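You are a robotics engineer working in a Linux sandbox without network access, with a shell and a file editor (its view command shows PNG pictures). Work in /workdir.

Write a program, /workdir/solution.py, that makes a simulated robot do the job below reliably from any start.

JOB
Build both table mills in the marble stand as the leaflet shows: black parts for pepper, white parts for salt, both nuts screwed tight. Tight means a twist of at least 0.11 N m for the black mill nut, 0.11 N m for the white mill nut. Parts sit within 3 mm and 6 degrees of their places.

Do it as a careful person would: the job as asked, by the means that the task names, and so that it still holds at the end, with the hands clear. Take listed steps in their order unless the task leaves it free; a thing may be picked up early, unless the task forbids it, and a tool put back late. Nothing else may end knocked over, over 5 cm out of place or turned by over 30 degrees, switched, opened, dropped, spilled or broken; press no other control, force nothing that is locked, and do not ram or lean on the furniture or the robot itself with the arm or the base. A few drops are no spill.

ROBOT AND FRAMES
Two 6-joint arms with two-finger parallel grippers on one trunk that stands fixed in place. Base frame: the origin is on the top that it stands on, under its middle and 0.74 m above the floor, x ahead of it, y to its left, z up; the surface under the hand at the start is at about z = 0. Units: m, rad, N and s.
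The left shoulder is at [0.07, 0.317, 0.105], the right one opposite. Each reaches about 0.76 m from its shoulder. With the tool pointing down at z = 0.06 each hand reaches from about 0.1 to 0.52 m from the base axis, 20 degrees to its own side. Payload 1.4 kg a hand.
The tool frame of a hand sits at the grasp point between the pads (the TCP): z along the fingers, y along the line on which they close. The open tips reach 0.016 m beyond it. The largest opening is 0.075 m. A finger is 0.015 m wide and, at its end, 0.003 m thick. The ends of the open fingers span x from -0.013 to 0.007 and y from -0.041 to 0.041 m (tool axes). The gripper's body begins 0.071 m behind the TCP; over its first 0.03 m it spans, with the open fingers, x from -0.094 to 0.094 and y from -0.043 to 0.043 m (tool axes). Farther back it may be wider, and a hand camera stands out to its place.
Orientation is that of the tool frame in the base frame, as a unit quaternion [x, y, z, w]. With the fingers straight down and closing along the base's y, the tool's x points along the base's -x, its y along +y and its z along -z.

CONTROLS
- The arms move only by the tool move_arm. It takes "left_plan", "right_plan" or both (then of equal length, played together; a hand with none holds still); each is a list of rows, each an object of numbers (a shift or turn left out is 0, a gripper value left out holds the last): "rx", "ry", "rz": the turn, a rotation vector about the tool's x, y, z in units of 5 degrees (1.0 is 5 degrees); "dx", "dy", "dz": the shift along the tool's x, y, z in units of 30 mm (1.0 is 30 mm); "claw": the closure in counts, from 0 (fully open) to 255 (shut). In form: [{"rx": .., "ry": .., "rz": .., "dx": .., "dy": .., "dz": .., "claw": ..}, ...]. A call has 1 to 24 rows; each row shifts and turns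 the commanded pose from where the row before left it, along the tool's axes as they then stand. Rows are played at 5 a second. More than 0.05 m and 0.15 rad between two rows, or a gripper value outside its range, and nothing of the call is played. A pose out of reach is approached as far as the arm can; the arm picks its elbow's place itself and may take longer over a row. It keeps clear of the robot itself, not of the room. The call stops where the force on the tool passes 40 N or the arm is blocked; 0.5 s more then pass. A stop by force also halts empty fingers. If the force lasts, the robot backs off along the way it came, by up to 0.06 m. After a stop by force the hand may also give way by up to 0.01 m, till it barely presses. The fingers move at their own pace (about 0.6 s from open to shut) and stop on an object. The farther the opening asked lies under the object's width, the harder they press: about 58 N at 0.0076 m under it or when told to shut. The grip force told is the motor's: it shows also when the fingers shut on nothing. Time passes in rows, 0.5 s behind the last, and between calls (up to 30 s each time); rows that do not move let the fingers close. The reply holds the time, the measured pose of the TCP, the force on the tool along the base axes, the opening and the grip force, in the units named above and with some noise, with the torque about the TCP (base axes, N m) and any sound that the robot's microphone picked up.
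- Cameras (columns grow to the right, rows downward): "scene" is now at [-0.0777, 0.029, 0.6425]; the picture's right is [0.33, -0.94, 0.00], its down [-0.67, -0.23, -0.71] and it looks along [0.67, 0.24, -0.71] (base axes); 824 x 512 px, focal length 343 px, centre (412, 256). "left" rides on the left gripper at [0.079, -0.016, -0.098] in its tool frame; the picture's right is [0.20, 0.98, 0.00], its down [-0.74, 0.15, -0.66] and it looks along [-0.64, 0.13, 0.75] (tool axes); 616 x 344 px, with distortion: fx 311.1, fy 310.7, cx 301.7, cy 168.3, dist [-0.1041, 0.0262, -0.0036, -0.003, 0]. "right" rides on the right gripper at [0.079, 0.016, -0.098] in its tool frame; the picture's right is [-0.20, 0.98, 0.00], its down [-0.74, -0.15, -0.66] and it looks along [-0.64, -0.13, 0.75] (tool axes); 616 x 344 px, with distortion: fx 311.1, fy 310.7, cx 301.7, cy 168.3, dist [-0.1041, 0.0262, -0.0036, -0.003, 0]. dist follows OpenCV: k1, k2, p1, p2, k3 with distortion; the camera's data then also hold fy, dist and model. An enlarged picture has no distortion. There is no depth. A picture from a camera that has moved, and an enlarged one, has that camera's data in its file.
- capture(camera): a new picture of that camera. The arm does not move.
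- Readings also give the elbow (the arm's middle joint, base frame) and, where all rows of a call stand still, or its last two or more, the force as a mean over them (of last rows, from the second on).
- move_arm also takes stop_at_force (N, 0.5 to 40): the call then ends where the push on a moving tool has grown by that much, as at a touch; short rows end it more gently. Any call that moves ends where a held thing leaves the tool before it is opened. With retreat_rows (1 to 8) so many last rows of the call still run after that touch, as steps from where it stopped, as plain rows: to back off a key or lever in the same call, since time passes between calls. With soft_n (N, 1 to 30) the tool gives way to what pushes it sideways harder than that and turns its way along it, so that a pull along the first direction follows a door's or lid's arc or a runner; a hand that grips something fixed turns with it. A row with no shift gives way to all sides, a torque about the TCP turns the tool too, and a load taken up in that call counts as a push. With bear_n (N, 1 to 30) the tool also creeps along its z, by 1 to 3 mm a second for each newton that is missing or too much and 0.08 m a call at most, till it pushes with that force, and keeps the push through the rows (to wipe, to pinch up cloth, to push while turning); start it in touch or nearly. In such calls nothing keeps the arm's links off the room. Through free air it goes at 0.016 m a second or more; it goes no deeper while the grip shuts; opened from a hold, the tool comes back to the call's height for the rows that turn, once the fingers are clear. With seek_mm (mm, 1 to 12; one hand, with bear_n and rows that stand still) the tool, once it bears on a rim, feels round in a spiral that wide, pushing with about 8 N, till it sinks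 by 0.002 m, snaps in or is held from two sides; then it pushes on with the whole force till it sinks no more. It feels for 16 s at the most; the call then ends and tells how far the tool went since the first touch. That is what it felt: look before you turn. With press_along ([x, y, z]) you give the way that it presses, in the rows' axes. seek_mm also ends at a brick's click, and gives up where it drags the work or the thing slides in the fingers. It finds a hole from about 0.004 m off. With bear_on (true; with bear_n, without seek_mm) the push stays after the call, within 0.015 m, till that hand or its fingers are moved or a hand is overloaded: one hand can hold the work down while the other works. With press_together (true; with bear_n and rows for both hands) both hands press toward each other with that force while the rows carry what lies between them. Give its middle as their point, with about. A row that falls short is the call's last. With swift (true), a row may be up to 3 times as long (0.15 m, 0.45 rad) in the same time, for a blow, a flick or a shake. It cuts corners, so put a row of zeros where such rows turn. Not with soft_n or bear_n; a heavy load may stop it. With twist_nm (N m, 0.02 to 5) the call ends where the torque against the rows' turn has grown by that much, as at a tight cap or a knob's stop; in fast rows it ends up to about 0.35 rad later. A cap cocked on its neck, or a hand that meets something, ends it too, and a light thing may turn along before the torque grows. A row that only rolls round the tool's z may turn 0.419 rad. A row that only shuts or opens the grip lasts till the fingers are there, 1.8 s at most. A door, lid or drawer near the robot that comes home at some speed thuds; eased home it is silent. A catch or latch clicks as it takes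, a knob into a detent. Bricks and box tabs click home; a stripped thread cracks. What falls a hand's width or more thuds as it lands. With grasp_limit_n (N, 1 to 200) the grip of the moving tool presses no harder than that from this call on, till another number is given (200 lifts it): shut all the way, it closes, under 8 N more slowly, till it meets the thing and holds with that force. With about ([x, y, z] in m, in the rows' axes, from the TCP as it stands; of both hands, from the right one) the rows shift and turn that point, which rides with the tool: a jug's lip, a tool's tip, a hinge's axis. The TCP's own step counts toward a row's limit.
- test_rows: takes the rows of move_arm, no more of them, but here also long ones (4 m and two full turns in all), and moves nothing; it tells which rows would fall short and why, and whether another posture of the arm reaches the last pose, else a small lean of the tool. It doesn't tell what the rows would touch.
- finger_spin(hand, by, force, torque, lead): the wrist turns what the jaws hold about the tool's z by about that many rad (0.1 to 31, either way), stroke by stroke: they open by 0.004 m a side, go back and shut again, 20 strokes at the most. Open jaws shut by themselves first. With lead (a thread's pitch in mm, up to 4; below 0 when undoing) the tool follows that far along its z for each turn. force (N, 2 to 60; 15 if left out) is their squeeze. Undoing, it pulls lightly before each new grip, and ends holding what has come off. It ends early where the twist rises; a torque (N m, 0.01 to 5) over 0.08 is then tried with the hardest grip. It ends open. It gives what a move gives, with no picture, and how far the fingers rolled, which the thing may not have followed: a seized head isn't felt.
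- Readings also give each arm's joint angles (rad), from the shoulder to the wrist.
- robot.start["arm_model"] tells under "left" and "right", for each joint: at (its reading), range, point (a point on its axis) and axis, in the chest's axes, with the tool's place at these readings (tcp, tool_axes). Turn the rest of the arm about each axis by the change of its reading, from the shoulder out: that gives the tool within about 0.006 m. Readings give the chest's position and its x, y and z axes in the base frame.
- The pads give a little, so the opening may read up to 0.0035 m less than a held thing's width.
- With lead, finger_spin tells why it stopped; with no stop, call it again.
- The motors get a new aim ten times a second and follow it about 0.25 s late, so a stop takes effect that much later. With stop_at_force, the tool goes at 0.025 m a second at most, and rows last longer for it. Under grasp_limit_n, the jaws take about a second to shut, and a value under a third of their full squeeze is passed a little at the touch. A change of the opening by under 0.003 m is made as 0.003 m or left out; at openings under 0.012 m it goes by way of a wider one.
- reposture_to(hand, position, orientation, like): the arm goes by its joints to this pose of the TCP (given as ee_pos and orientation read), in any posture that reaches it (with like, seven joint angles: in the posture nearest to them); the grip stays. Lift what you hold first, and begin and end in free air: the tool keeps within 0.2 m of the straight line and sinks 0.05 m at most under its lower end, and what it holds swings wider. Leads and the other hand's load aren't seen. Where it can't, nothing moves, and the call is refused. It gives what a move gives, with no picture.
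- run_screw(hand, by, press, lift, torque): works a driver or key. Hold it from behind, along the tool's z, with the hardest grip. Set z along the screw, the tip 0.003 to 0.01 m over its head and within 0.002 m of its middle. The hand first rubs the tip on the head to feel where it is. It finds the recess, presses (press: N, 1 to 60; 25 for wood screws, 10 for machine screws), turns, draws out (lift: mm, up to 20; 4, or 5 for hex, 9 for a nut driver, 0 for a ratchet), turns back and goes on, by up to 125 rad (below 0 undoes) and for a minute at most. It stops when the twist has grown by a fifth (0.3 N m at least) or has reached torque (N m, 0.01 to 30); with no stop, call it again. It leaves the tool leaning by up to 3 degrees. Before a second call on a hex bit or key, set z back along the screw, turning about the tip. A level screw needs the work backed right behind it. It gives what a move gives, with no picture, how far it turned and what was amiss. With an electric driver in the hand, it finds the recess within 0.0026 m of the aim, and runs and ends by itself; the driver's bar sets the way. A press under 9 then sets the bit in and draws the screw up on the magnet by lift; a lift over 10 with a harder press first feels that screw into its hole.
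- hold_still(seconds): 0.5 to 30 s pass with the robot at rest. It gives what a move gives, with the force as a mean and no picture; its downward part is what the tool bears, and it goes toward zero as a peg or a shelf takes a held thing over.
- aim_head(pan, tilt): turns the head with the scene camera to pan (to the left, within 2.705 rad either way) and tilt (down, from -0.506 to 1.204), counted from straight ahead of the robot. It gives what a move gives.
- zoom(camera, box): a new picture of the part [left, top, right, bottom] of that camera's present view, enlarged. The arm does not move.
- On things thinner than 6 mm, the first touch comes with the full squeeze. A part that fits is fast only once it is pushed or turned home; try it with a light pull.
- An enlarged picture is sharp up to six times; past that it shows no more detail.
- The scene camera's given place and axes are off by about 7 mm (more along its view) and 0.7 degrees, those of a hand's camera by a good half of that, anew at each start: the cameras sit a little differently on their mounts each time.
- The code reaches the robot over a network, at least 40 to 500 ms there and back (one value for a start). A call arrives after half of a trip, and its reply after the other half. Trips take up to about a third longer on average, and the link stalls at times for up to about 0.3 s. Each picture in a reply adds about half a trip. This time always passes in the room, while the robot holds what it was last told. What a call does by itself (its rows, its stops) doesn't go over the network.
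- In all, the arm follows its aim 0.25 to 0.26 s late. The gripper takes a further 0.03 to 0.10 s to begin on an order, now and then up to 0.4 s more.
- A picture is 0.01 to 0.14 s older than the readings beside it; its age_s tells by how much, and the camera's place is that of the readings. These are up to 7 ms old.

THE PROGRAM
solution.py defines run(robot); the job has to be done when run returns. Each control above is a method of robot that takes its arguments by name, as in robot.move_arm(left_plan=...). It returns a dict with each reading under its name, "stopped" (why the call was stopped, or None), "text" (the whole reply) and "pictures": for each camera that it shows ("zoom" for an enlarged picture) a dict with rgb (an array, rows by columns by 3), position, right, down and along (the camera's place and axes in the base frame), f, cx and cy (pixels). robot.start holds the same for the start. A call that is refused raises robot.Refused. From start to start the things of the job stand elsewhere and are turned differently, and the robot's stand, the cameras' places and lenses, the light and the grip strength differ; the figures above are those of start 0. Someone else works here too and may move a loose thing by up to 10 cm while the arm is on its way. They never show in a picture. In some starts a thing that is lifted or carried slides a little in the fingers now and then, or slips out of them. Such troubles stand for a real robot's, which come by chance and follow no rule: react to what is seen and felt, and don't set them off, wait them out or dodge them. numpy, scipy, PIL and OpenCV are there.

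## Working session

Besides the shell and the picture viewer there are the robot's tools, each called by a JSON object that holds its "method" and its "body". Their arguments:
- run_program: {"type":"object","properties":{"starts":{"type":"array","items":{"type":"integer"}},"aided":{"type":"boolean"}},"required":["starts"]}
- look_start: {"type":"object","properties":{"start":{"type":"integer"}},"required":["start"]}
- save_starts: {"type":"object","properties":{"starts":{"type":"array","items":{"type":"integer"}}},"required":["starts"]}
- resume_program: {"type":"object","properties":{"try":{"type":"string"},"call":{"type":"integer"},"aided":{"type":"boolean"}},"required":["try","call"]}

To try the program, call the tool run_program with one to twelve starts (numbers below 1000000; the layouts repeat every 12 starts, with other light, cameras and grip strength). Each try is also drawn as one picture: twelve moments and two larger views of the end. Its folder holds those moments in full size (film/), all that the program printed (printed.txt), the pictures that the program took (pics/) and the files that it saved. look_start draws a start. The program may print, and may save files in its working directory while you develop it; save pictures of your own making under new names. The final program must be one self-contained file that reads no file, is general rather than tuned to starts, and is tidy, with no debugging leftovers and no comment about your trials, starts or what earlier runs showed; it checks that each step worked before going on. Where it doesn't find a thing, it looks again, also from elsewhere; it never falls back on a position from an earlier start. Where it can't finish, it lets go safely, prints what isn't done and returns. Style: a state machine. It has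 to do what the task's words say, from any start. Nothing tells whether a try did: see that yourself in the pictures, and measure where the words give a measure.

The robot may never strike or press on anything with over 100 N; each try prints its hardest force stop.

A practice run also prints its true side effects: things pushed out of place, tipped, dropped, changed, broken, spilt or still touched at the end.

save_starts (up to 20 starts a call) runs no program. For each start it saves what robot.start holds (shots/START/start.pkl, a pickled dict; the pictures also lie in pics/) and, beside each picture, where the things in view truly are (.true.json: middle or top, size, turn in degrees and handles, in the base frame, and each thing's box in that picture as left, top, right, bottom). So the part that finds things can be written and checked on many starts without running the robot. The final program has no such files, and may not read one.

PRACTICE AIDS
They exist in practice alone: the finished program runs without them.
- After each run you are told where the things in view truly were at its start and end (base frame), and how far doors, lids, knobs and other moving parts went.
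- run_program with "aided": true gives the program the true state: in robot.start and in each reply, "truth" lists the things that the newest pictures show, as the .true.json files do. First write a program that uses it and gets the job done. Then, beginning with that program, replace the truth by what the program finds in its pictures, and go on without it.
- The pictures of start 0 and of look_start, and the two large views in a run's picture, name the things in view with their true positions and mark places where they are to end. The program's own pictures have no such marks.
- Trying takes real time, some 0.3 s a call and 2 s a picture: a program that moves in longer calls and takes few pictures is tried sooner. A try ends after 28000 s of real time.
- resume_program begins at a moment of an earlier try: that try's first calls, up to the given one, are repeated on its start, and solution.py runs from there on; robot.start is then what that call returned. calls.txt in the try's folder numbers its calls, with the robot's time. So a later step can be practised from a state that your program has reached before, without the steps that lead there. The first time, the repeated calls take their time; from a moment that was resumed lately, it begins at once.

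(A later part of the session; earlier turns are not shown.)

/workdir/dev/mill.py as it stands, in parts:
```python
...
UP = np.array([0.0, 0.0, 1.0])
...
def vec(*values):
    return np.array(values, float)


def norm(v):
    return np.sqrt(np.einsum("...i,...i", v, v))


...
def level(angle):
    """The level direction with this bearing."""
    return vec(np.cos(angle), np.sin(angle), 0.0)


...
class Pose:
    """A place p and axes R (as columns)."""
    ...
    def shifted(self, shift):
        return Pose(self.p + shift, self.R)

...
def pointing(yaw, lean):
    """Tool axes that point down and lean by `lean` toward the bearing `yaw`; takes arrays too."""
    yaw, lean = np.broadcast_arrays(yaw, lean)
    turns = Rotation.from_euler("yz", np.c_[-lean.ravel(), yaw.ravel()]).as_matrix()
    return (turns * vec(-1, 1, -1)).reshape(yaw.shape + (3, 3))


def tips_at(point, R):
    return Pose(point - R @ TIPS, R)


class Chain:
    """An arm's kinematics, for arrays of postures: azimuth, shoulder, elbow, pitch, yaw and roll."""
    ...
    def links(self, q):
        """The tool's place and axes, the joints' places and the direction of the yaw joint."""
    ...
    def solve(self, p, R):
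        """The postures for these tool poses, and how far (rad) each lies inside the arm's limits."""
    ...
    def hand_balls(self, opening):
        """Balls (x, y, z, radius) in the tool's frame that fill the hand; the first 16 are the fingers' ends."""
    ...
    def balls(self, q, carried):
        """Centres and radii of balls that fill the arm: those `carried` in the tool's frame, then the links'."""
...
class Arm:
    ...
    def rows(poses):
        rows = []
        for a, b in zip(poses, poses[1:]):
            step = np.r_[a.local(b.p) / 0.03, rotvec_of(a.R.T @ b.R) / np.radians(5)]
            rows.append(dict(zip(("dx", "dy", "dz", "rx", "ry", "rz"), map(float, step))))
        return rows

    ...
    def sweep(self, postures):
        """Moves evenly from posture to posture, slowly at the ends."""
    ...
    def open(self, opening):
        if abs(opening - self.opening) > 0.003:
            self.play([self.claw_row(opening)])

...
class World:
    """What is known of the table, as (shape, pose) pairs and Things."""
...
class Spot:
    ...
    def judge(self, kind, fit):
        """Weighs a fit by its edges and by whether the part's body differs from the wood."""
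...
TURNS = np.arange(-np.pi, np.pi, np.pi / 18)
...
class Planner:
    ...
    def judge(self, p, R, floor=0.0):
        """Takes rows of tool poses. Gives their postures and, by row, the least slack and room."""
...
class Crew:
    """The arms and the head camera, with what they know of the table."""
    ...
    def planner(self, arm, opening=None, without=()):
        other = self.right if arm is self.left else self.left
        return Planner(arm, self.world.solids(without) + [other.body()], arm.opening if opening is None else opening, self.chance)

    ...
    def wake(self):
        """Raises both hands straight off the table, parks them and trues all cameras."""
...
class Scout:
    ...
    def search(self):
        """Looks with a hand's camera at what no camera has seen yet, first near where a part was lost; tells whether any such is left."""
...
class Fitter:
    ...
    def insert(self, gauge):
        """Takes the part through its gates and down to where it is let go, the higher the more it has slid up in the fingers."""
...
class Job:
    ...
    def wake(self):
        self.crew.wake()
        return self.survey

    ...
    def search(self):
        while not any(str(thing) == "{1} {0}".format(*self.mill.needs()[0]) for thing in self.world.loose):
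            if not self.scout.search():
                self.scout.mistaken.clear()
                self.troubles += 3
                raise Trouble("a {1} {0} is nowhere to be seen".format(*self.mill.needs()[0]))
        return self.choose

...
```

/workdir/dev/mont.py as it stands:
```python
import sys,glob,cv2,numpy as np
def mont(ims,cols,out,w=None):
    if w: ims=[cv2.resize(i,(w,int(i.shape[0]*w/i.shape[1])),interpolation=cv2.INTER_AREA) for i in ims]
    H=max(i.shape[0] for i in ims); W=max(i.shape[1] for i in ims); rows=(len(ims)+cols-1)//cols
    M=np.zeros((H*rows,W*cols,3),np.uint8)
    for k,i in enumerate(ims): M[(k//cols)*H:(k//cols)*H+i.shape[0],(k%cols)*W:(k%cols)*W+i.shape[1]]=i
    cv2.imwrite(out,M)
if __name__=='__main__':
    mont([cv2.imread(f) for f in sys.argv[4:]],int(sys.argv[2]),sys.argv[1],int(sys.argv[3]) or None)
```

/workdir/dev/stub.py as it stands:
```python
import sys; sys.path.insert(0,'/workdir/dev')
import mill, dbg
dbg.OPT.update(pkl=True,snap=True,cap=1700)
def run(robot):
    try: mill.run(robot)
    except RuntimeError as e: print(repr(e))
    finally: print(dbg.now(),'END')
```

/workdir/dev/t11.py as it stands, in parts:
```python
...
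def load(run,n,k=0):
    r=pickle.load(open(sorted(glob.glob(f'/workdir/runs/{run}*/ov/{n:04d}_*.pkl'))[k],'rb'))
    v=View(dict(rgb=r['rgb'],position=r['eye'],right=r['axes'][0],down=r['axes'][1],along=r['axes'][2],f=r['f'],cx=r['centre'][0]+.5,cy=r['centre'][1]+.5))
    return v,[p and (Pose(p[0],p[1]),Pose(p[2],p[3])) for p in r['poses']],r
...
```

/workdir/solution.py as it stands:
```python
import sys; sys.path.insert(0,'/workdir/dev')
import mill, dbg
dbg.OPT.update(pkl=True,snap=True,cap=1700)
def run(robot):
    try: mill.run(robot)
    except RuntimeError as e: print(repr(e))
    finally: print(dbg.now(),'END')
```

```bash
cd /workdir/dev; grep -v "^      " ../runs/021_start2/printed.txt | cut -c1-210 | head -70; cat lg.sh g.sh
```

```text
[2 t0 cpu0] WAKE
[15 t19 cpu1] SURVEY
    stand [305.  420.5] -92.0 lack [('nut', 'black'), ('spring', 'steel')] clutter 9 crs0.83 crs0.85 jaw0.91 cow0.82 nuw0.93 cob0.83 riw0.98 rib0.93 sps0.84 jab0.71
[55 t19 cpu16] PICK left black jar [407.6 323.3  74. ]  lean 0.5
    recog 58 jar+1.0:0.78/0.86 jar+1.0:0.78/0.85 pale 0.43 off [4.1 0.2 7.2]
[71 t67 cpu16] DELIVER
the jar of the pepper mill is in place
[94 t91 cpu19] PICK left white jar [137.7 -28.8  74. ]  lean 0.5
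    recog 97 jar+1.0:0.83/0.91 jar+1.0:0.82/0.90 pale 1.75 off [-13.6 -13.7  14.2]
[99 t102 cpu19] PICK left white jar [124.1 -42.5  74. ]  lean 0.55
    recog 102 jar+1.0:0.82/0.91 jar+1.0:0.82/0.91 pale 1.64 off [ 1.5 -2.6 12.2]
[113 t119 cpu20] DELIVER
the jar of the salt mill is in place
[142 t158 cpu23] SURVEY
    stand [305.1 420.5] -92.0 lack [('nut', 'black'), ('spring', 'steel')] clutter 9 crs0.83 crs0.85 cow0.82 nuw0.94 cob0.83 rib0.93 riw0.98 sps0.85
[170 t158 cpu32] PICK left steel spring [358.4 159.4   8. ]  lean 0.3
    recog 174 spring+1.0:0.73/0.72 spring+1.0:0.73/0.72 spring-0.0:0.55/0.51 spring+0.0:0.55/0.51 pale 1.04 off [  1.6 -10.4   2.1]
[187 t198 cpu33] DELIVER
the spring of the pepper mill is in place
[227 t247 cpu39] SEARCH
    search 248 True 981 -> 850 ['black ring', 'white ring'] 6.8
    search 275 True 850 -> 611 ['white ring', 'black nut'] 5.1
    search 297 True 611 -> 582 ['black nut', 'steel spring'] 3.6
    stand [305.1 420.5] -92.0 lack [] clutter 9 crs0.83 crs0.85 cow0.82 nuw0.94 cob0.83 rib0.93 riw0.98 nub0.84 sps0.68L
[300 t316 cpu54] PICK left steel spring [274.8 572.9   6.3] lying lean 0.65
    recog 304 spring+0.2:0.64/0.59 spring-0.0:0.50/0.45 spring+1.0:0.50/0.41 spring+0.0:0.42/0.36 pale 0.96 off [ 17.6 -25.   37.9]
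[306 t329 cpu55] PICK left steel spring [292.4 547.9   6.3] lying lean None
    shove steel spring
    recog 310 spring+0.1:0.46/0.42 spring+0.1:0.42/0.36 spring+0.1:0.37/0.31 spring+1.0:0.30/0.23 pale 0.77 off [-17.1   1.5  -7.9]
pick: the steel spring is not where it was seen
[310 t336 cpu56] RECOVER
   ! 311 ['left hand out of reach, approached as far as the arm can: row 4 (row 4: joint 4 at its end (1 is at the shoulder); short by 0.007 m and 0.0 rad)']
[311 t338 cpu56] SURVEY
    stand [305.1 420.6] -92.0 lack [('spring', 'steel')] clutter 9 crs0.84 crs0.85 cow0.83 nuw0.94 cob0.83 rib0.93 riw0.98 nub0.84
[336 t343 cpu61] SEARCH
    search 352 True 968 -> 803 ['black nut', 'steel spring'] 2.6
    stand [305.1 420.6] -92.0 lack [] clutter 9 crs0.84 crs0.85 cow0.83 nuw0.94 cob0.83 rib0.93 riw0.98 nub0.84 sps0.69
[355 t379 cpu64] PICK left steel spring [416.3 497.4   8. ]  lean 0.35
    recog 359 spring-0.1:0.54/0.50 spring-0.0:0.47/0.42 spring+0.0:0.45/0.40 spring+1.0:0.45/0.40 pale 2.41 off [-54.3  38.3  49.2]
pick: the steel spring is not where it was seen
[359 t387 cpu64] RECOVER
[360 t390 cpu64] SURVEY
    stand [305.1 420.5] -92.0 lack [('spring', 'steel')] clutter 9 crs0.83 crs0.85 cow0.83 nuw0.93 cob0.83 rib0.93 riw0.97 nub0.84
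[387 t394 cpu69] SEARCH
    search 404 True 967 -> 713 ['black nut', 'steel spring'] 2.6
    stand [305.1 420.5] -92.0 lack [] clutter 9 crs0.83 crs0.85 cow0.83 nuw0.93 cob0.83 rib0.93 riw0.97 nub0.84 sps0.70
[407 t431 cpu73] PICK left steel spring [573.7 538.    8. ]  lean None
    shove steel spring
pick: neither hand can get at the steel spring
[407 t431 cpu73] RECOVER
[407 t431 cpu73] SURVEY
    stand [305.1 420.6] -92.0 lack [] clutter 9 crs0.83 crs0.84 cow0.83 nuw0.94 cob0.82 rib0.93 riw0.98 nub0.84 sps0.70
[427 t431 cpu77] PICK left steel spring [573.7 538.    8. ]  lean None
    shove steel spring
pick: neither hand can get at the steel spring
[427 t431 cpu78] RECOVER
[427 t431 cpu78] SURVEY
    stand [305.1 420.6] -92.0 lack [] clutter 9 crs0.83 crs0.85 cow0.83 nuw0.93 cob0.83 rib0.93 riw0.98 nub0.84 sps0.70
[447 t431 cpu82] PICK left steel spring [573.7 538.    8. ]  lean None
    shove steel spring
pick: neither hand can get at the steel spring
[447 t431 cpu83] RECOVER
[447 t431 cpu83] SURVEY
    stand [305.1 420.6] -92.0 lack [] clutter 9 crs0.83 crs0.85 cow0.83 nuw0.94 cob0.83 rib0.93 riw0.98 nub0.84 sps0.70
[467 t431 cpu87] PICK left steel spring [573.7 538.    8. ]  lean None
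    shove steel spring
pick: neither hand can get at the steel spring
[467 t431 cpu88] GIVE_UP
not done: the pepper mill lacks its ring, cone, crown, nut
not done: the salt mill lacks its spring, ring, cone, crown, nut
#!/bin/sh
# lg.sh RUN : state-level log
grep -v -E '^ +([0-9]+ G|look|grip|stroke|stop|recog|peck)' /workdir/runs/$1*/printed.txt | cut -c1-${2:-150}
#!/bin/sh
# g.sh RUN from to [cols]: compact log between call numbers
awk -v a=$2 -v b=$3 '{n=$1; if($1=="stop"||$1=="look"||$1=="grip"||$1=="stroke"||$1=="recog"||$1=="!"||$1=="search"||$1=="peck")n=$2; gsub(/\[/,"",n); if(n+0>0)c=n+0; if(c>=a&&c<=b)print}' /workdir/runs/$1*/printed.txt | sed 's/  */ /g; s/\[ /[/g; s/ \]/]/g; s/the force on the tool chan/F/' | cut -c1-${4:-150}
```

```bash
cd /workdir/dev; sh g.sh 021_start7 195 400 175 | head -120
```

```text
 196 G [0.2 0.6 18.8] 0.3 true [1.2 0.3 19. 0.] r[0.1 0.7 18.7]0.90/0.87 s[0.2 0.8 18.7]0.89/0.50 e[-0.5 -0.1 18.9]
 grip 198 [36.9 0.3 79.] -> [37.5 0.3 79.5] [-0.5 -0. -0.8] w 0.0503 0.7
 200 G [-0.1 1.9 10.1] 0.7 true [1.2 0.3 9. 0.] r[-0.9 4.9 8.2]0.90/0.86 s nopart e[0.6 -0. 9.6]
 peck 200 ok [0.4 2.6] play 1.2 next [0. 0.5]
 205 G [-0.2 -0.6 0.8] 0.9 true [0.2 -1.7 0. 0.] r[-0.4 -0. -0.3]0.88/0.78 s[0.4 -0.9 0.8]0.76/0.79
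the jar of the salt mill is in place
[208 t238 cpu36] PICK left steel spring [153.1 -141.9 8.] lean 0.35
 recog 212 spring+1.0:0.78/0.77 spring+1.0:0.77/0.75 spring+0.0:0.57/0.54 spring-0.0:0.57/0.54 pale 1.5 off [10. 6.2 -10.5]
 look 214 0.25 [7.7 0.3 68.5]
pick: the steel spring was lost from sight
[214 t251 cpu37] RECOVER
[215 t254 cpu37] SURVEY
 stand [298.2 165.] -86.0 lack [] clutter 6 crs0.81 crs0.81 nub0.75 cob0.77 cow0.81 nuw0.82 riw0.90 rib0.91 sps0.77 sps0.86
[239 t260 cpu43] PICK left steel spring [435.2 98.7 8.] lean 0.45
 recog 242 spring+1.0:0.83/0.82 spring+1.0:0.82/0.81 pale 1.24 off [-6. 6.1 -7.1]
 look 244 0.76 [0.2 2.5 59.6]
 look 246 0.72 [-0.1 2. 37.5]
 look 248 0.72 [3.1 0.5 26.2]
 grip 251 [3.1 0. 26.2] -> [4. 0.3 25.7] [-0.4 0. -0.9] w 0.011 0.72
[251 t293 cpu43] DELIVER
 259 G [-0.6 -6.7 180.8] 0.9 true [-2. -7. 181. 1. 0.] l[-0.6 -6.7 180.8]0.69/0.75 r nopart e[0.9 -1.3 175.6]
 263 G [-3.5 2.2 158.2] 0.4 true [-4. 2. 158. 2. 0.] l[-3.5 2.2 158.2]0.70/0.72 r nopart e[-1.7 2.2 158.2]
 267 G [-0.2 1.1 156.6] 0.4 true [-1. 1. 157. 2. 0.] l[-0.2 1.1 156.6]0.68/0.71 r nopart e[-0.5 -0.6 156.9]
 grip 270 [5.1 0.2 25.6] -> [3. 0.6 26.3] [-0.5 -0. -0.9] w 0.011 0.68
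 271 G [2.3 -0.5 142.5] 2.2 true [0. 0. 143. 2. 0.] l[2.3 -0.5 142.5]0.66/0.68 r nopart e[1.1 0.2 142.7]
 peck 271 ok [2.5 -0.2] play 1.5 next [0.8 0.]
 275 G [3.1 -0.8 143.5] 1.1 true [0. -1. 144. 2. 0.] l[3.1 -0.8 143.5]0.67/0.70 r nopart e[2.3 -0.2 143.5]
 279 G [3.2 -0.4 144.4] 0.6 true [-1. 0. 145. 2. 0.] l[3.2 -0.4 144.4]0.68/0.65 r nopart e[2.3 -0.3 144.5]
 283 G [3.5 -0.4 144.6] 0.3 true [-1. 0. 145. 2. 0.] l[3.5 -0.4 144.6]0.68/0.66 r nopart e[2.8 -0.6 145.]
 287 G [3.2 -0.4 144.3] 0.3 true [-2. 0. 145. 1. 1.] l[3.2 -0.4 144.3]0.70/0.68 r nopart e[1. -0.3 144.6]
 291 G [3.6 -0.6 143.7] 0.9 true [-2. 1. 144. 1. 1.] l[3.6 -0.6 143.7]0.68/0.68 r nopart e[2.4 -0.4 144.1]
 295 G [3.4 -0.7 142.7] 1.7 true [-4. 1. 144. 1. 3.] l[3.4 -0.7 142.7]0.68/0.70 r nopart e[-0.1 0.3 143.5]
 299 G [3.4 -0.8 142.7] 2.3 true [-6. 1. 144. 1. 4.] l[3.4 -0.8 142.7]0.69/0.67 r nopart e[0.3 -0.4 143.]
 303 G [4.5 -0.7 138.9] 1.0 true [-4. 0. 140. 1. 3.] l[4.5 -0.7 138.9]0.69/0.69 r nopart e[7. -1.5 137.8]
 peck 303 MISS [4.4 -0.7] play 0.7 next [1. 0.]
 307 G [4. -0.7 138.9] 1.3 true [-5. 0. 140. 1. 3.] l[4. -0.7 138.9]0.69/0.68 r nopart e[1.9 -0.3 139.3]
 peck 307 MISS [3.8 -0.7] play 0.7 next [1. 0.]
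 311 G [3.9 -0.6 138.9] 1.6 true [-6. 0. 140. 1. 4.] l[3.9 -0.6 138.9]0.66/0.68 r nopart e[1.8 -1. 139.2]
 peck 311 MISS [3.7 -0.7] play 0.7 next [1. 0.]
 315 G [4.3 -0.6 138.7] 2.9 true [-7. 0. 140. 1. 5.] l[4.3 -0.6 138.7]0.68/0.67 r nopart e[2.1 0.7 139.2]
 peck 315 MISS [3.9 -0.7] play 0.7 next [1. 0.]
 319 G [3.9 -0.5 145.5] 4.6 true [-10. 1. 146. 1. 7.] l[3.9 -0.5 145.5]0.69/0.65 r nopart e[-0.1 -0.2 146.3]
 323 G [3. -0.7 146.4] 1.8 true [-12. 0. 147. 3. 8.] l[3. -0.7 146.4]0.70/0.69 r nopart e[1.6 -0.1 146.4]
 327 G [3.1 -0.9 146.4] 1.4 true [-13. 1. 147. 5. 8.] l[3.1 -0.9 146.4]0.70/0.70 r nopart e[1.4 -0.8 146.4]
 331 G [3.1 -0.8 146.4] 1.2 true [-14. 1. 147. 5. 9.] l[3.1 -0.8 146.4]0.70/0.68 r nopart e[1.7 -0. 146.6]
 335 G [3.9 -0.8 146.2] 0.9 true [-13. 1. 147. 6. 8.] l[3.9 -0.8 146.2]0.69/0.70 r nopart e[4.7 -1.6 145.7]
 339 G [3.4 -0.6 144.1] 1.3 true [-14. 2. 143. 6. 10.] l[3.4 -0.6 144.1]0.71/0.67 r nopart e[0.1 0.7 144.6]
 343 G [3.5 -0.6 141.6] 2.6 true [-16. 2. 142. 6. 12.] l[3.5 -0.6 141.6]0.70/0.70 r nopart e[-0.3 0.7 143.]
 347 G [3.7 -0.7 143.4] 2.7 true [-19. 2. 143. 8. 14.] l[3.7 -0.7 143.4]0.71/0.69 r nopart e[-0.2 0.6 143.5]
fit_in: the spring does not come in line with the pepper mill
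[347 t375 cpu54] RECOVER
[347 t375 cpu54] SURVEY
 stand [298.1 165.] -86.0 lack [('spring', 'steel')] clutter 6 crs0.82 crs0.81 nub0.74 cow0.81 riw0.91 rib0.91 sps0.77 cob0.77 nuw0.82
[368 t382 cpu59] DELIVER
 grip 373 [1.6 1.1 29.] -> [3.6 0.4 27.8] [-0.5 0. -0.9] w 0.011 0.71
 376 G [-2.4 -5.5 178.9] 1.4 true [-6. -4. 180. 2. 0.] l[-2.4 -5.5 178.9]0.69/0.71 r nopart e[0.7 -0. 172.4]
 380 G [-2.9 -0. 159.6] 0.9 true [-5. 1. 161. 1. 0.] l[-2.9 -0. 159.6]0.68/0.70 r nopart e[-1.1 -0.7 159.5]
 384 G [-0.4 2.2 155.1] 1.4 true [-2. 3. 156. 1. 0.] l[-0.4 2.2 155.1]0.68/0.74 r nopart e[0.4 1.5 155.]
 388 G [0.4 0.6 154.4] 1.5 true [0. 1. 155. 1. 0.] l[0.4 0.6 154.4]0.69/0.74 r nopart e[0.6 -0.3 153.9]
 392 G [-5.6 2.1 147.5] 1.6 true [-1. 1. 144. 0. 0.] l[1. 0.3 143.5]0.69/0.66 r[-6. 1.6 148.2]0.86/0.47 h0.29[1. 0.3 143.5] e[0.6 0.4 144.2]
 peck 392 MISS [-5.4 2.] play 1.5 next [0. 0.]
 396 G [4.7 -1.3 148.4] 2.4 true [5. -2. 148. 1. 2.] l[4.7 -1.3 148.4]0.71/0.62 r nopart e[3.3 -1.3 151.4]
 peck 396 MISS [5.1 -1.5] play 1.5 next [0. 0.]
 400 G [0.6 -0.9 147.8] 2.5 true [1. -1. 148. 1. 2.] l[0.6 -0.9 147.8]0.72/0.60 r nopart e[1.1 -0.1 148.4]
 peck 400 MISS [0.9 -1.] play 1.5 next [-0.2 0.5]
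```

```bash
cd /workdir/dev; cat ovs.py; ls ../runs/021_start7/ov | awk -F_ '$1>=255 && $1<=283' | grep jpg | tr '\n' ' '; python ovs.py 021_start7 3 520 259 263 271 283 214 212
```

```text
import sys,glob,cv2,os
from mont import mont
run,cols,w=sys.argv[1],int(sys.argv[2]),int(sys.argv[3]); sel=[]
F=sorted(glob.glob(f'/workdir/runs/{run}*/ov/*.jpg'),key=lambda f:int(f.split('_')[-1][:-4]))
for a in sys.argv[4:]:
    lo,hi=(a.split('-')*2)[:2]
    sel+=[f for f in F if int(lo)<=int(os.path.basename(f)[:4])<=int(hi)]
mont([cv2.imread(f) for f in sel],cols,'/tmp/a.png',w or None)
0256_65.jpg 0256_66.jpg 0259_67.jpg 0262_68.jpg 0262_69.jpg 0263_70.jpg 0266_71.jpg 0266_72.jpg 0267_73.jpg 0270_74.jpg 0270_75.jpg 0271_76.jpg 0274_77.jpg 0274_78.jpg 0275_79.jpg 0278_80.jpg 0278_81.jpg 0279_82.jpg 0282_83.jpg 0282_84.jpg 0283_85.jpg 
```

View /tmp/a.png

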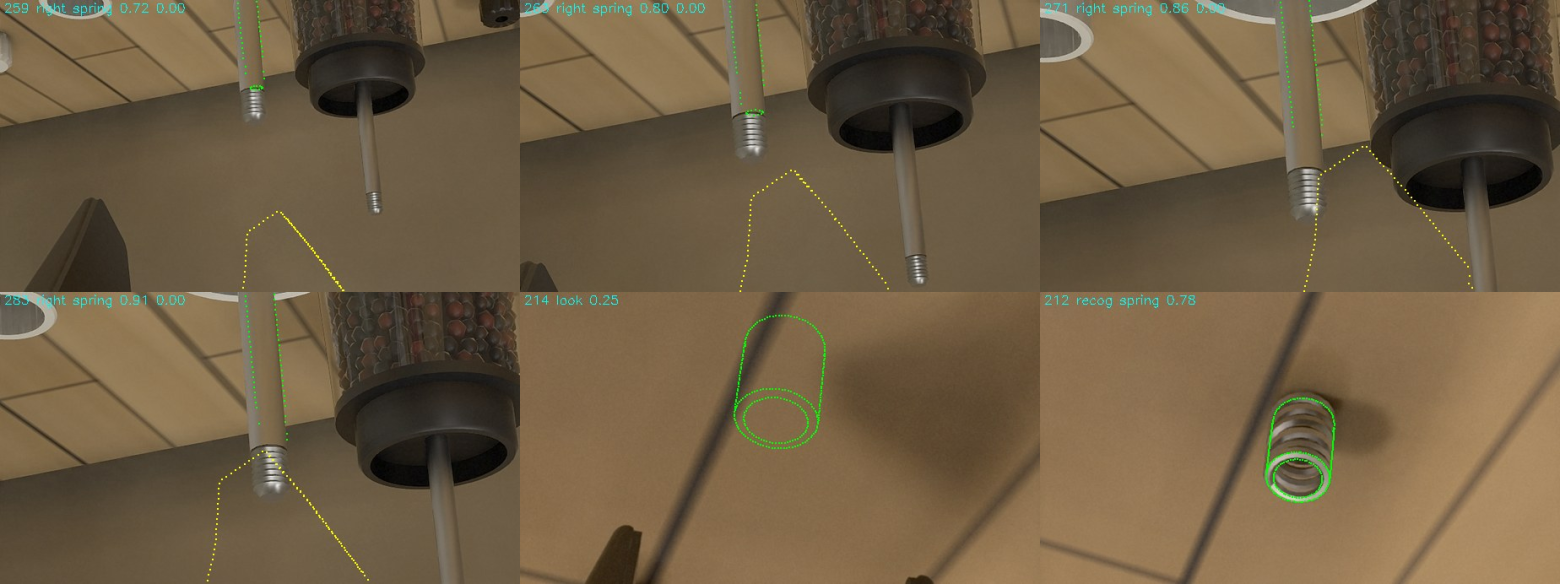

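```bash
cd /workdir/dev; sh g.sh 021_start11 555 660 175 | head -50; echo; sh g.sh 021_start9 140 215 175 | head -50
```

```text
[555 t496 cpu67] PICK left steel crown [191.1 129.2 25.] lean 0.4
 recog 559 crown+1.0:0.87/0.95 crown+1.0:0.87/0.95 crown-1.0:0.54/0.57 pale 1.08 off [6. 2.2 1.5]
 look 561 0.79 [3.7 -3. 73.9]
 look 563 0.82 [8.6 -0.1 51.3]
 look 565 0.83 [7.4 -0.5 39.9]
 grip 568 [7.4 0. 39.9] -> [10. -1.9 46.4] [-0.4 0. -0.9] w 0.0532 0.86
[568 t512 cpu68] DELIVER
 576 G [-21.9 -9.2 180.5] 6.2 true [-2. -2. 175. 2. 0.] l[-21.9 -9.2 180.5]0.51/0.85 r nopart e[-1.2 -1.6 173.1]
 580 G [5.1 1.4 164.8] 1.2 true [22. 7. 154. 5. 0.] l[5.1 1.4 164.8]0.50/0.85 r nopart e[3.4 0.4 163.]
 584 G [-0.5 1.6 151.4] 0.4 true [15. 6. 143. 6. 0.] l[-0.5 1.6 151.4]0.48/0.77 r nopart e[-0.7 0.8 153.8]
 grip 587 [10.2 -2.5 46.4] -> [10.2 -2.5 46.4] [-0.4 0. -0.9] w 0.0529 None
fit_in: the crown is not seen at the pepper mill
[588 t529 cpu70] RECOVER
[589 t533 cpu70] SURVEY
 stand [384.8 332.8] -100.0 lack [('crown', 'steel')] clutter 10 crs0.87 nuw0.90 nub0.84
[604 t538 cpu74] DELIVER
 grip 609 [10.2 -2.5 46.4] -> [10.2 -2.5 46.4] [-0.4 0. -0.9] w 0.0529 None
fit_in: the crown is not seen at the pepper mill
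[612 t550 cpu75] RECOVER
[613 t552 cpu75] SURVEY
 stand [384.7 332.8] -100.0 lack [('crown', 'steel')] clutter 10 crs0.87 nuw0.90 nub0.84
[628 t557 cpu79] DELIVER
 stop 631 row 8 : F [-2. 0.1 1.3]
[633 t572 cpu79] SURVEY
 stand [384.7 332.9] -100.0 lack [] clutter 10 crs0.87 crs0.83 nuw0.90 nub0.85
[650 t576 cpu84] PICK left steel crown [314.8 127.8 25.] lean 0.4
 recog 653 crown+1.0:0.85/0.93 crown+1.0:0.85/0.93 crown-1.0:0.55/0.57 pale 1.14 off [3.4 3.1 -0.4]
 look 655 0.78 [6.7 0.3 73.9]
 look 657 0.79 [7.4 -1.4 50.8]
 look 659 0.79 [8. -1.5 39.5]

 recog 142 spring+1.0:0.70/0.68 spring+1.0:0.68/0.66 spring-0.0:0.63/0.61 spring+0.0:0.42/0.36 pale 1.5 off [3.8 2.6 -0.6]
 look 144 0.71 [3.1 -1. 59.6]
 look 146 0.68 [-1.2 0.8 34.9]
 look 148 0.67 [3. -0.4 29.3]
 look 150 0.64 [1.2 0.6 26.7]
 grip 153 [1.2 0. 26.7] -> [1.8 0.6 26.2] [-0.3 0. -1.] w 0.0109 0.67
[153 t135 cpu20] DELIVER
 161 G [-3.9 2.2 177.4] 4.1 true [-4. 2. 177. 4. 0.] l[-1. 3. 174.4]0.70/0.70 r[-3.7 2.8 177.4]0.68/0.61 h0.63[-0.6 3.1 174.4] e[2.8 0.4 175.2]
 165 G [-1.8 0.3 158.4] 1.2 true [-3. 0. 157. 1. 0.] l[1. 0.9 156.5]0.71/0.70 r[-2.5 0.6 157.7]0.78/0.63 h0.60[0.6 0.9 153.5] e[-3.9 1.4 158.8]
 169 G [-0.4 0.6 155.3] 1.4 true [-1. 0. 154. 1. 0.] l[2.5 1.1 153.4]0.72/0.72 r[-1.1 1. 154.4]0.80/0.65 h0.60[2.2 1.1 152.9] e[-0.5 -0.4 155.1]
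 173 G [0.1 0.1 142.8] 1.1 true [-1. 0. 142. 1. 0.] l[2.6 0.6 141.3]0.67/0.69 r[-0.6 0.3 142.]0.80/0.70 h0.62[1.9 0.5 137.7] e[-0.8 1. 143.2]
 peck 173 ok [0. 0.] play 1.5 next [0. 0.]
 177 G [0.2 0.1 141.4] 1.2 true [0. 0. 140. 1. 1.] l[3. 0.7 139.5]0.66/0.72 r[-0.4 0.2 140.8]0.79/0.62 h0.63[2.3 0.6 137.] e[1.6 0.6 139.8]
 peck 177 MISS [0.3 0.] play 0.7 next [-0.2 0.]
 181 G [-0.1 0.3 141.2] 1.2 true [0. 0. 140. 0. 0.] l[2.2 0.8 139.5]0.69/0.72 r[-0.6 0.5 140.7]0.76/0.57 h0.62[2.1 0.8 136.6] e[-0.6 -0. 141.5]
 peck 181 MISS [0. 0.2] play 0.7 next [-0.5 -0.2]
 185 G [-0.1 0.3 141.1] 0.7 true [0. 0. 140. 1. 0.] l[2.3 0.8 139.4]0.69/0.72 r[-0.4 0.8 140.4]0.79/0.64 h0.64[2.4 0.8 139.3] e[-0.5 -0.5 141.]
 peck 185 MISS [-0. 0.2] play 0.7 next [-0.2 -0.8]
 189 G [-0.2 -0.3 141.4] 1.2 true [0. 0. 140. 1. 0.] l[2.7 0.3 139.4]0.69/0.68 r[-0.8 -0.1 140.8]0.77/0.59 h0.63[1.9 0.2 136.7] e[0.1 0.5 141.1]
 peck 189 MISS [-0. -0.4] play 0.7 next [-1. 0.]
 193 G [-0.3 0. 145.9] 0.9 true [-1. 0. 145. 0. 0.] l[2.2 0.6 144.]0.69/0.70 r[-0.9 0.2 145.5]0.83/0.52 h0.61[1.7 0.5 141.6] e[-0.4 0. 146.8]
 197 G [-0.9 -0.2 140.6] 1.9 true [0. 0. 140. 1. 0.] l[1.5 0.4 138.6]0.68/0.70 r[-0.8 -0. 140.8]0.75/0.59 h0.62[1.4 0.3 136.2] e[0. -0.5 140.4]
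 peck 197 MISS [-0.6 -0.1] play 0.7 next [1. -0.2]
 201 G [0.1 -0.2 141.1] 1.3 true [0. -1. 140. 1. 0.] l[2.5 0.3 139.4]0.68/0.74 r[-0.2 -0.1 140.7]0.78/0.62 h0.63[2.6 0.3 136.9] e[-0.6 0. 140.7]
 peck 201 MISS [0.3 -0.2] play 0.7 next [0.2 1.]
 205 G [-0.3 0.1 141.2] 1.8 true [0. 0. 140. 1. 0.] l[2.3 0.7 139.3]0.68/0.70 r[-0.8 0.2 140.8]0.78/0.53 h0.62[2.2 0.6 136.6] e[-0.3 0.3 141.]
 peck 205 MISS [-0. 0.1] play 0.7 next [0. 1.2]
 209 G [-0.6 0.6 133.8] 0.1 true [-1. 0. 133. 0. 0.] l[1.6 1.2 131.7]0.67/0.64 r[-0.5 1. 133.9]0.76/0.64 h0.59[1.1 1.2 129.] e[-0.6 1.1 136.]
 peck 209 ok [-0.6 0.6] play 0.7 next [-0.8 1.]
 214 G [-0.3 0.4 96.6] 0.9 true [-1. 0. 96. 0. 0.] l[1. 0.6 95.4]0.71/0.80 r[-0.5 1. 95.8]0.73/0.77
the spring of the pepper mill is in place
```

```bash
cd /workdir/dev; python ovs.py 021_start11 4 390 568 572-576 609-612
```

```text
(no output)
```

View /tmp/a.png

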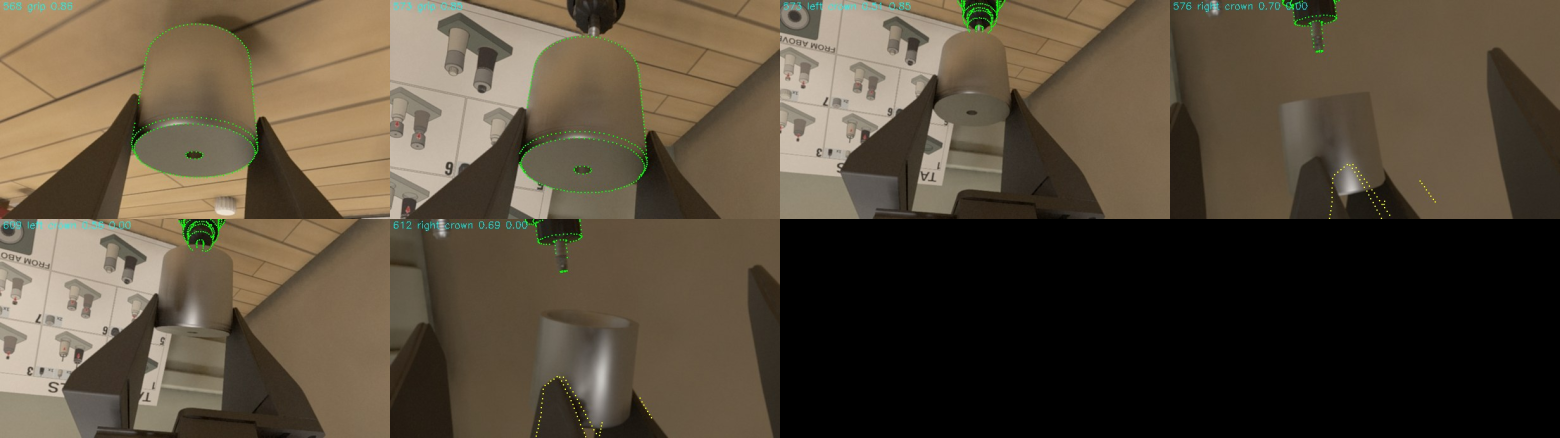

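```bash
cd /workdir/dev; grep -n "PICK left white ring" ../runs/021_start9/printed.txt; sed -n '330,336p' ../runs/021_start9/calls.txt | cut -c1-400; python ovs.py 021_start9 3 520 332-336; grep -rn "test_rows" e*.py lib0.py | head; grep -rh "would meet" ../runs/*/printed.txt | sed 's/.*(row [0-9]*: //; s/;.*//' | sort | uniq -c
```

```text
115:[324 t304 cpu40] PICK left white ring [114.1 434.6  12. ]  lean 0.3
117:[329 t314 cpu41] PICK left white ring [126.8 397.5  12. ]  lean 0.1
133:[362 t332 cpu46] PICK left white ring [126.8 397.5  12. ]  lean 0.15
149:[395 t356 cpu51] PICK left white ring [126.8 397.5  12. ]  lean 0.1
165:[428 t381 cpu56] PICK left white ring [126.8 397.5  12. ]  lean 0.15
181:[461 t405 cpu60] PICK left white ring [126.8 397.5  12. ]  lean 0.1
197:[494 t429 cpu65] PICK left white ring [126.8 397.5  12. ]  lean 0.1
213:[527 t453 cpu70] PICK left white ring [126.8 397.5  12. ]  lean 0.1
229:[560 t479 cpu77] PICK left white ring [126.8 397.5  12. ]  lean 0.1
245:[593 t504 cpu83] PICK left white ring [126.8 397.5  12. ]  lean 0.1
261:[626 t531 cpu89] PICK left white ring [126.8 397.5  12. ]  lean 0.15
330 318.6 s move_arm
331 318.7 s zoom
332 318.9 s zoom
333 320.7 s move_arm
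334 320.8 s zoom
335 321.8 s move_arm
336 321.9 s zoom
     60 the arm would meet the robot's body
```

View /workdir/runs/021_start9/film.png

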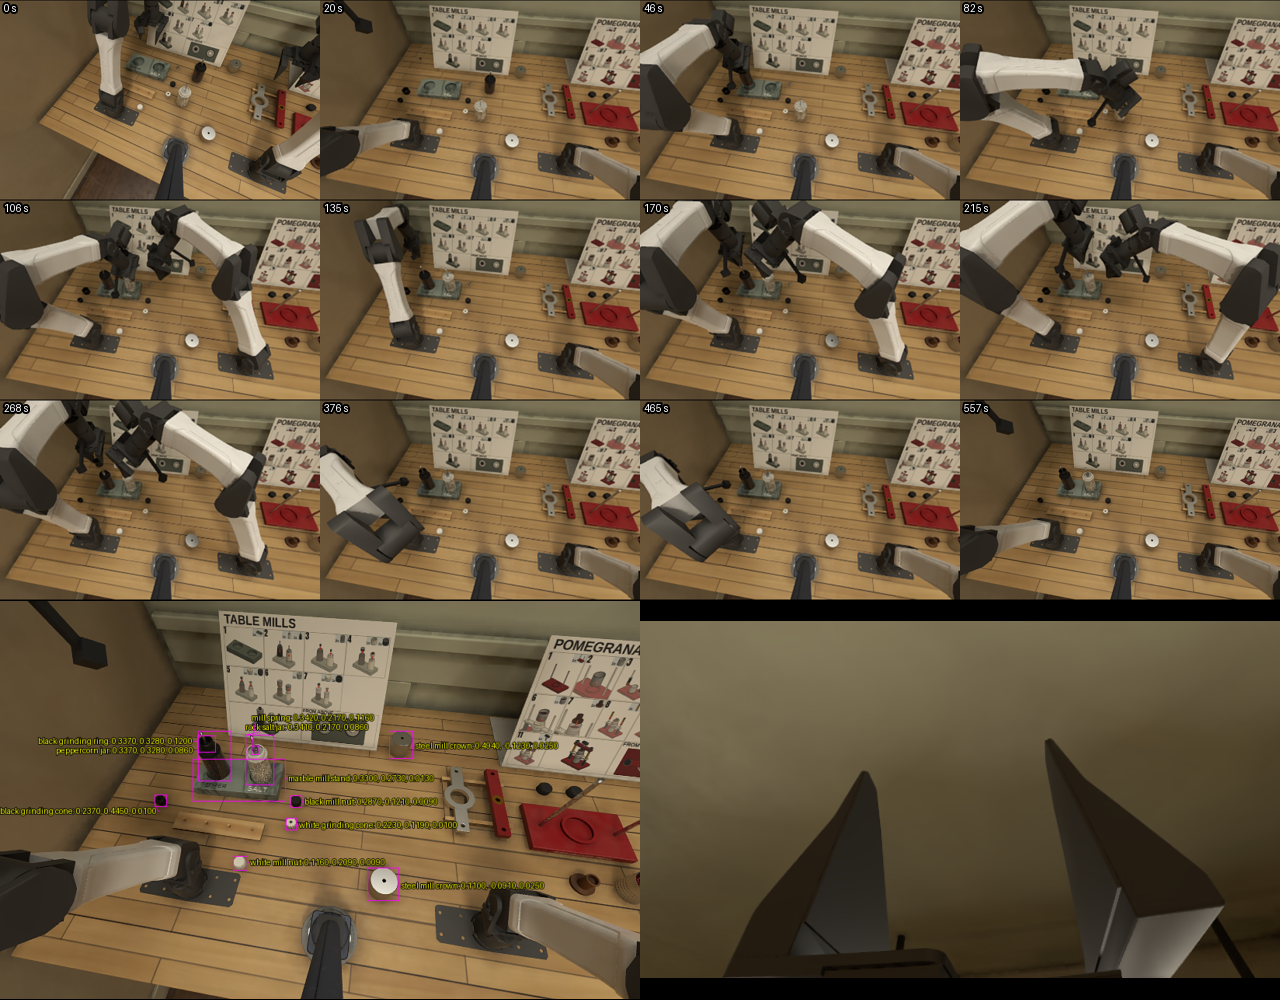

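```bash
cd /workdir/dev; cat > e4.py <<'E'
import sys; sys.path.insert(0,'/workdir/dev')
import mill, pickle, numpy as np
from mill import *
def run(robot):
    crew=Crew(robot); crew.wake(); arm=crew.left
    w=tips_at(vec(.30,.36,.12),pointing(0.2,0.3))
    arm.sweep([arm.posture,arm.chain.solve(w.p,w.R)[0]])
    rng=np.random.default_rng(1); data=[]
    pl=crew.planner(arm,.054)
    n=0
    while n<900:
        r,a=rng.uniform(.07,.2),rng.uniform(-1.5,1.5)
        tips=arm.chain.base+level(a)*r+UP*rng.uniform(.005,.06)
        R=pointing(rng.uniform(-np.pi,np.pi),rng.uniform(-.5,.66)); g=tips_at(tips,R)
        q,s,room=pl.judge(g.p[None,None],R[None,None])
        if s[0]<0.04 or room[0]<-0.02 or (room[0]>0.03 and rng.random()<.7): continue
        # way by joints, in a few long rows
        q0=arm.posture; q1=q[0,0]
        back=g.shifted(-g.axis*.0+UP*.0)
        poses=[arm.pose]+[Pose(*arm.chain.links(q0+(q1-q0)*t)[:2]) for t in (.25,.5,.75,.9,1)]
        try: t=robot.test_rows(left_plan=arm.rows(poses))
        except robot.Refused as e: print('refused',e); n+=1; continue
        n+=1
        if n<12: print(room,repr(t if isinstance(t,str) else {k:v for k,v in t.items() if k in('text','stopped')}), list(t))
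        data.append((q1,room[0],t['text']))
    pickle.dump(data,open('self.pkl','wb'))
E
cp e4.py ../solution.py
```

```text
(no output)
```

{"method": "run_program", "body": {"starts": [9], "aided": true}}

```text
start 9: the program ran to its end; ended at 110 s after 916 calls; force stops 0; side effects: none; picture: runs/022_start9/film.png
truly, at the start (base frame, m): marble mill stand middle [0.33, 0.273, 0.013], turned -87.0 degrees; peppercorn jar middle [0.365, 0.026, 0.074], turned -91.0 degrees; mill spring middle [0.532, 0.458, 0.008], turned 140.0 degrees; steel mill crown middle [0.494, -0.123, 0.025], turned -122.0 degrees; rock salt jar middle [0.219, 0.049, 0.074], turned -175.0 degrees; mill spring middle [0.391, 0.133, 0.008], turned 48.0 degrees; white grinding cone middle [0.223, 0.119, 0.01], turned 154.0 degrees; steel mill crown middle [0.11, -0.091, 0.025], turned 122.0 degrees; black mill nut middle [0.287, 0.121, 0.009], turned 44.0 degrees; white mill nut middle [0.116, 0.209, 0.009], turned -85.0 degrees; funnel bridge middle [0.35, -0.265, 0.018], turned 0.0 degrees; red crossbar middle [0.35, -0.35, 0.021], turned 0.0 degrees; bar rest middle [0.35, -0.305, 0.007], turned 0.0 degrees; black thumb nut middle [0.415, -0.48, 0.009], turned -180.0 degrees; leaflet middle [0.577, 0.147, 0.133], turned -89.0 degrees; mill parts board middle [0.195, 0.285, 0.01], turned -90.0 degrees
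truly, at the end (base frame, m): marble mill stand middle [0.33, 0.273, 0.013], turned -87.0 degrees; peppercorn jar middle [0.365, 0.026, 0.074], turned -91.0 degrees; black grinding ring middle [0.294, 0.44, 0.012], turned 132.0 degrees; black grinding cone middle [0.237, 0.445, 0.01], turned -155.0 degrees; steel mill crown middle [0.494, -0.123, 0.025], turned -122.0 degrees; rock salt jar middle [0.219, 0.049, 0.074], turned -175.0 degrees; mill spring middle [0.391, 0.133, 0.008], turned 48.0 degrees; white grinding cone middle [0.223, 0.119, 0.01], turned 154.0 degrees; steel mill crown middle [0.11, -0.091, 0.025], turned 122.0 degrees; black mill nut middle [0.287, 0.121, 0.009], turned 44.0 degrees; white mill nut middle [0.116, 0.209, 0.009], turned -85.0 degrees; mill parts board middle [0.195, 0.285, 0.01], turned -90.0 degrees; leaflet middle [0.577, 0.147, 0.133], turned -89.0 degrees
[-0.00145383] {'stopped': None, 'text': "left hand would fall short: row 4, 5 (row 4: the arm would meet the robot's body; short by 0.014 m and 0.175 rad; no clear posture reaches the last pose from here)"} ['stopped', 'text', 'left hand would fall short', 'truth', 'pictures']
[0.02490392] {'stopped': None, 'text': 'every row is in reach'} ['stopped', 'text', 'every row is in reach', 'truth', 'pictures']
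[0.00267479] {'stopped': None, 'text': "left hand would fall short: row 5 (row 5: the arm would meet the robot's body; short by 0.008 m and 0.087 rad; no clear posture reaches the last pose from here; it does with the tool turned by [-0.035, 0.227, 0.122] rad about the base axes)"} ['stopped', 'text', 'left hand would fall short', 'truth', 'pictures']
[0.01270895] {'stopped': None, 'text': 'every row is in reach'} ['stopped', 'text', 'every row is in reach', 'truth', 'pictures']
[0.04] {'stopped': None, 'text': 'every row is in reach'} ['stopped', 'text', 'every row is in reach', 'truth', 'pictures']
[-0.0058922] {'stopped': None, 'text': "left hand would fall short: row 4, 5 (row 4: the arm would meet the robot's body; short by 0.022 m and 0.244 rad; no clear posture reaches the last pose from here)"} ['stopped', 'text', 'left hand would fall short', 'truth', 'pictures']
[-0.01737859] {'stopped': None, 'text': "left hand would fall short: row 5 (row 5: the arm would meet the robot's body; short by 0.014 m and 0.209 rad; no clear posture reaches the last pose from here; it does with the tool turned by [0.122, 0.227, 0.017] rad about the base axes)"} ['stopped', 'text', 'left hand would fall short', 'truth', 'pictures']
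[0.03150522] {'stopped': None, 'text': 'every row is in reach'} ['stopped', 'text', 'every row is in reach', 'truth', 'pictures']
[0.01730902] {'stopped': None, 'text': 'every row is in reach'} ['stopped', 'text', 'every row is in reach', 'truth', 'pictures']
[0.01889775] {'stopped': None, 'text': 'every row is in reach'} ['stopped', 'text', 'every row is in reach', 'truth', 'pictures']
[-0.00203411] {'stopped': None, 'text': 'every row is in reach'} ['stopped', 'text', 'every row is in reach', 'truth', 'pictures']
```

```bash
cd /workdir/dev; cp stub.py ../solution.py; cat > t22.py <<'E'
import pickle,re,numpy as np
from mill import *
np.set_printoptions(precision=3,suppress=True,linewidth=170)
D=pickle.load(open('/workdir/runs/022_start9/self.pkl','rb'))
Q=np.array([d[0] for d in D]); room=np.array([d[1] for d in D])
def lastbad(t):
    m=re.search(r'short: row ([\d, ]+)',t); return bool(m) and '5' in m.group(1)
bad=np.array([lastbad(d[2]) for d in D]); body=np.array(['meet' in d[2] for d in D])
print(len(D),bad.sum(),(bad&body).sum(), set(re.sub(r'[-\d.]+','',d[2].split(';')[0]) for d in D))
ch=Chain(1)
for lo in np.arange(-.02,.04,.004):
    s=(room>=lo)&(room<lo+.004); print(round(lo,3),s.sum(),bad[s].sum())
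E
python t22.py
```

```text
900 397 397 {"left hand would fall short: row  (row : the arm would meet the robot's body", 'every row is in reach', "left hand would fall short: row , ,  (row : the arm would meet the robot's body", "left hand would fall short: row ,  (row : the arm would meet the robot's body"}
-0.02 68 67
-0.016 67 66
-0.012 71 59
-0.008 69 57
-0.004 64 43
0.0 68 39
0.004 60 29
0.008 58 18
0.012 64 12
0.016 56 5
0.02 60 2
0.024 56 0
0.028 40 0
0.032 18 0
0.036 81 0
```

```bash
cd /workdir/dev; cat >> t22.py <<'E'
from scipy.optimize import minimize
hb=ch.hand_balls(.075)
C,Rr=ch.balls(Q,hb)
nh=len(hb)
names=['tip']*6+['fin']*20+['palm']*12+['motor']*3+['stalk','stalk2','cam']+['j6a','j6b','knuckle','elbow','f1','f2','f3','u3','u2','u1','sh']
print(len(names),C.shape)
p,R,(sh,el,kn,wr),pin=ch.links(Q)
def seg(P,a,b):
    d=b-a; t=np.clip(np.sum((P-a[:,None])*d[:,None],-1)/np.sum(d*d,-1)[:,None],0,1); return norm(P-a[:,None]-t[...,None]*d[:,None])
H=C[:,:nh+3]; r=Rr[:nh+3]
base=np.tile(ch.base,(len(Q),1))
G={'col':seg(H,base,base+UP*.07)-r,'sh':norm(H-sh[:,None])-r,'up':seg(H,sh,el)-r,'plate':np.array([World.BODY[1][0].gap(World.BODY[1][1],h) for h in H])-r}
groups=sorted(set(names[:nh+3])); N=np.array(names[:nh+3])
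F={(k,g):G[k][:,N==g].min(1) for k in G for g in groups}
# greedy rules: threshold below which all are bad
left=bad.copy()
for it in range(12):
    best=max(F,key=lambda k:(left&(F[k]<np.sort(F[k][~bad])[1])).sum())
    th=np.sort(F[best][~bad])[1]; hit=left&(F[best]<th)
    print(best,round(th,4),hit.sum()); left&=~hit
print(left.sum())
E
python t22.py | tail -14
```

```text
55 (900, 55, 3)
('sh', 'fin') 0.0428 166
('up', 'cam') 0.0331 79
('col', 'palm') 0.0822 27
('plate', 'tip') 0.0051 17
('sh', 'cam') 0.042 13
('col', 'cam') 0.0626 5
('col', 'fin') 0.0603 4
('sh', 'palm') 0.0546 3
('plate', 'fin') 0.0131 3
('col', 'knuckle') 0.1626 2
('sh', 'motor') 0.0797 2
('plate', 'j6b') 0.0987 2
74
```

```bash
cd /workdir/dev; cat >> t22.py <<'E'
ahead=np.c_[np.cos(Q[:,0]),np.sin(Q[:,0]),0*Q[:,0]]
gi={g:(N==g) for g in groups}
def gap(x):
    rr=r+x[7]*gi['tip']+x[8]*gi['palm']+x[9]*(gi['cam'])+x[10]*(gi['stalk']|gi['stalk2'])+x[12]*gi['motor']
    g1=norm(H-(base+ahead*x[0]+UP*x[1])[:,None])-x[2]
    g2=np.maximum(norm((H-base[:,None])[...,:2])-x[3],H[...,2]-x[4])
    g3=G['up']+r-x[5]
    g4=G['plate']+r-x[6]
    return np.stack([(g-rr).min(1) for g in(g1,g2,g3,g4)])
def loss(x): 
    g=gap(x/1000).min(0)/.002; return np.logaddexp(0,np.where(bad,g,-g)).clip(0,6).mean()
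x0=np.array([20,95,48,50,70,38,4,0,0,0,0,0,0.])
res=minimize(loss,x0,method='Powell',options=dict(xtol=.1,ftol=1e-3)); res=minimize(loss,res.x,method='Nelder-Mead',options=dict(maxfev=2500))
print(res.x,res.fun); g=gap(res.x/1000)
for lo in np.arange(-.02,.02,.003):
    s=(g.min(0)>=lo)&(g.min(0)<lo+.003); print(round(lo,3),s.sum(),bad[s].sum(),np.bincount(g.argmin(0)[s],minlength=4))
E
time python t22.py | tail -16
```

```text
74
[ 38.735  96.12   29.973  57.611  56.026  30.623  15.206  -2.82   12.664   5.2   -12.226  -0.018   0.008] 0.2571322773564946
-0.02 33 33 [19  2  7  5]
-0.017 46 46 [24  1 10 11]
-0.014 46 46 [33  1  7  5]
-0.011 57 56 [32  5 12  8]
-0.008 52 48 [33  1  6 12]
-0.005 52 38 [30  2  7 13]
-0.002 55 26 [28  1 10 16]
0.001 54 11 [31  1 10 12]
0.004 50 10 [23  0  6 21]
0.007 55 6 [30  0  6 19]
0.01 55 2 [23  0 12 20]
0.013 30 3 [17  1  3  9]
0.016 39 2 [19  0  6 14]
0.019 43 0 [25  0  4 14]
real	0m7.903s
user	0m6.939s
sys	0m1.140s
```

```bash
cd /workdir/dev; cat > e5.py <<'E'
import sys; sys.path.insert(0,'/workdir/dev')
import mill, pickle, numpy as np, re
from mill import *
def run(robot):
    crew=Crew(robot); crew.wake(); arm=crew.left
    data=[]
    for spot,op in (((.124,.389,.012),.054),((.124,.389,.012),.0),((.124,.354,.005),.046),((.124,.354,.005),.0),((.110,.335,.005),.0)):
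        arm.open(op)
        print(spot,op)
        for lean in np.arange(-.4,.66,.15):
            line=''
            for yaw in TURNS:
                R=pointing(yaw,lean); g=tips_at(np.array(spot),R)
                q,s=arm.chain.solve(g.p,g.R)
                if s<0.03: line+=' '; continue
                q0=arm.posture
                poses=[arm.pose]+[Pose(*arm.chain.links(q0+(q-q0)*t)[:2]) for t in (.2,.4,.6,.8,.9,1)]
                t=robot.test_rows(left_plan=arm.rows(poses))['text']
                m=re.search(r'short: row ([\d, ]+)',t); bad=bool(m) and '6' in m.group(1)
                line+='x' if bad else 'o'
                data.append((q,op,bad,t))
            print(f'{lean:5.2f} |{line}|')
    pickle.dump(data,open('self.pkl','wb'))
E
cp e5.py ../solution.py
```

```text
(no output)
```

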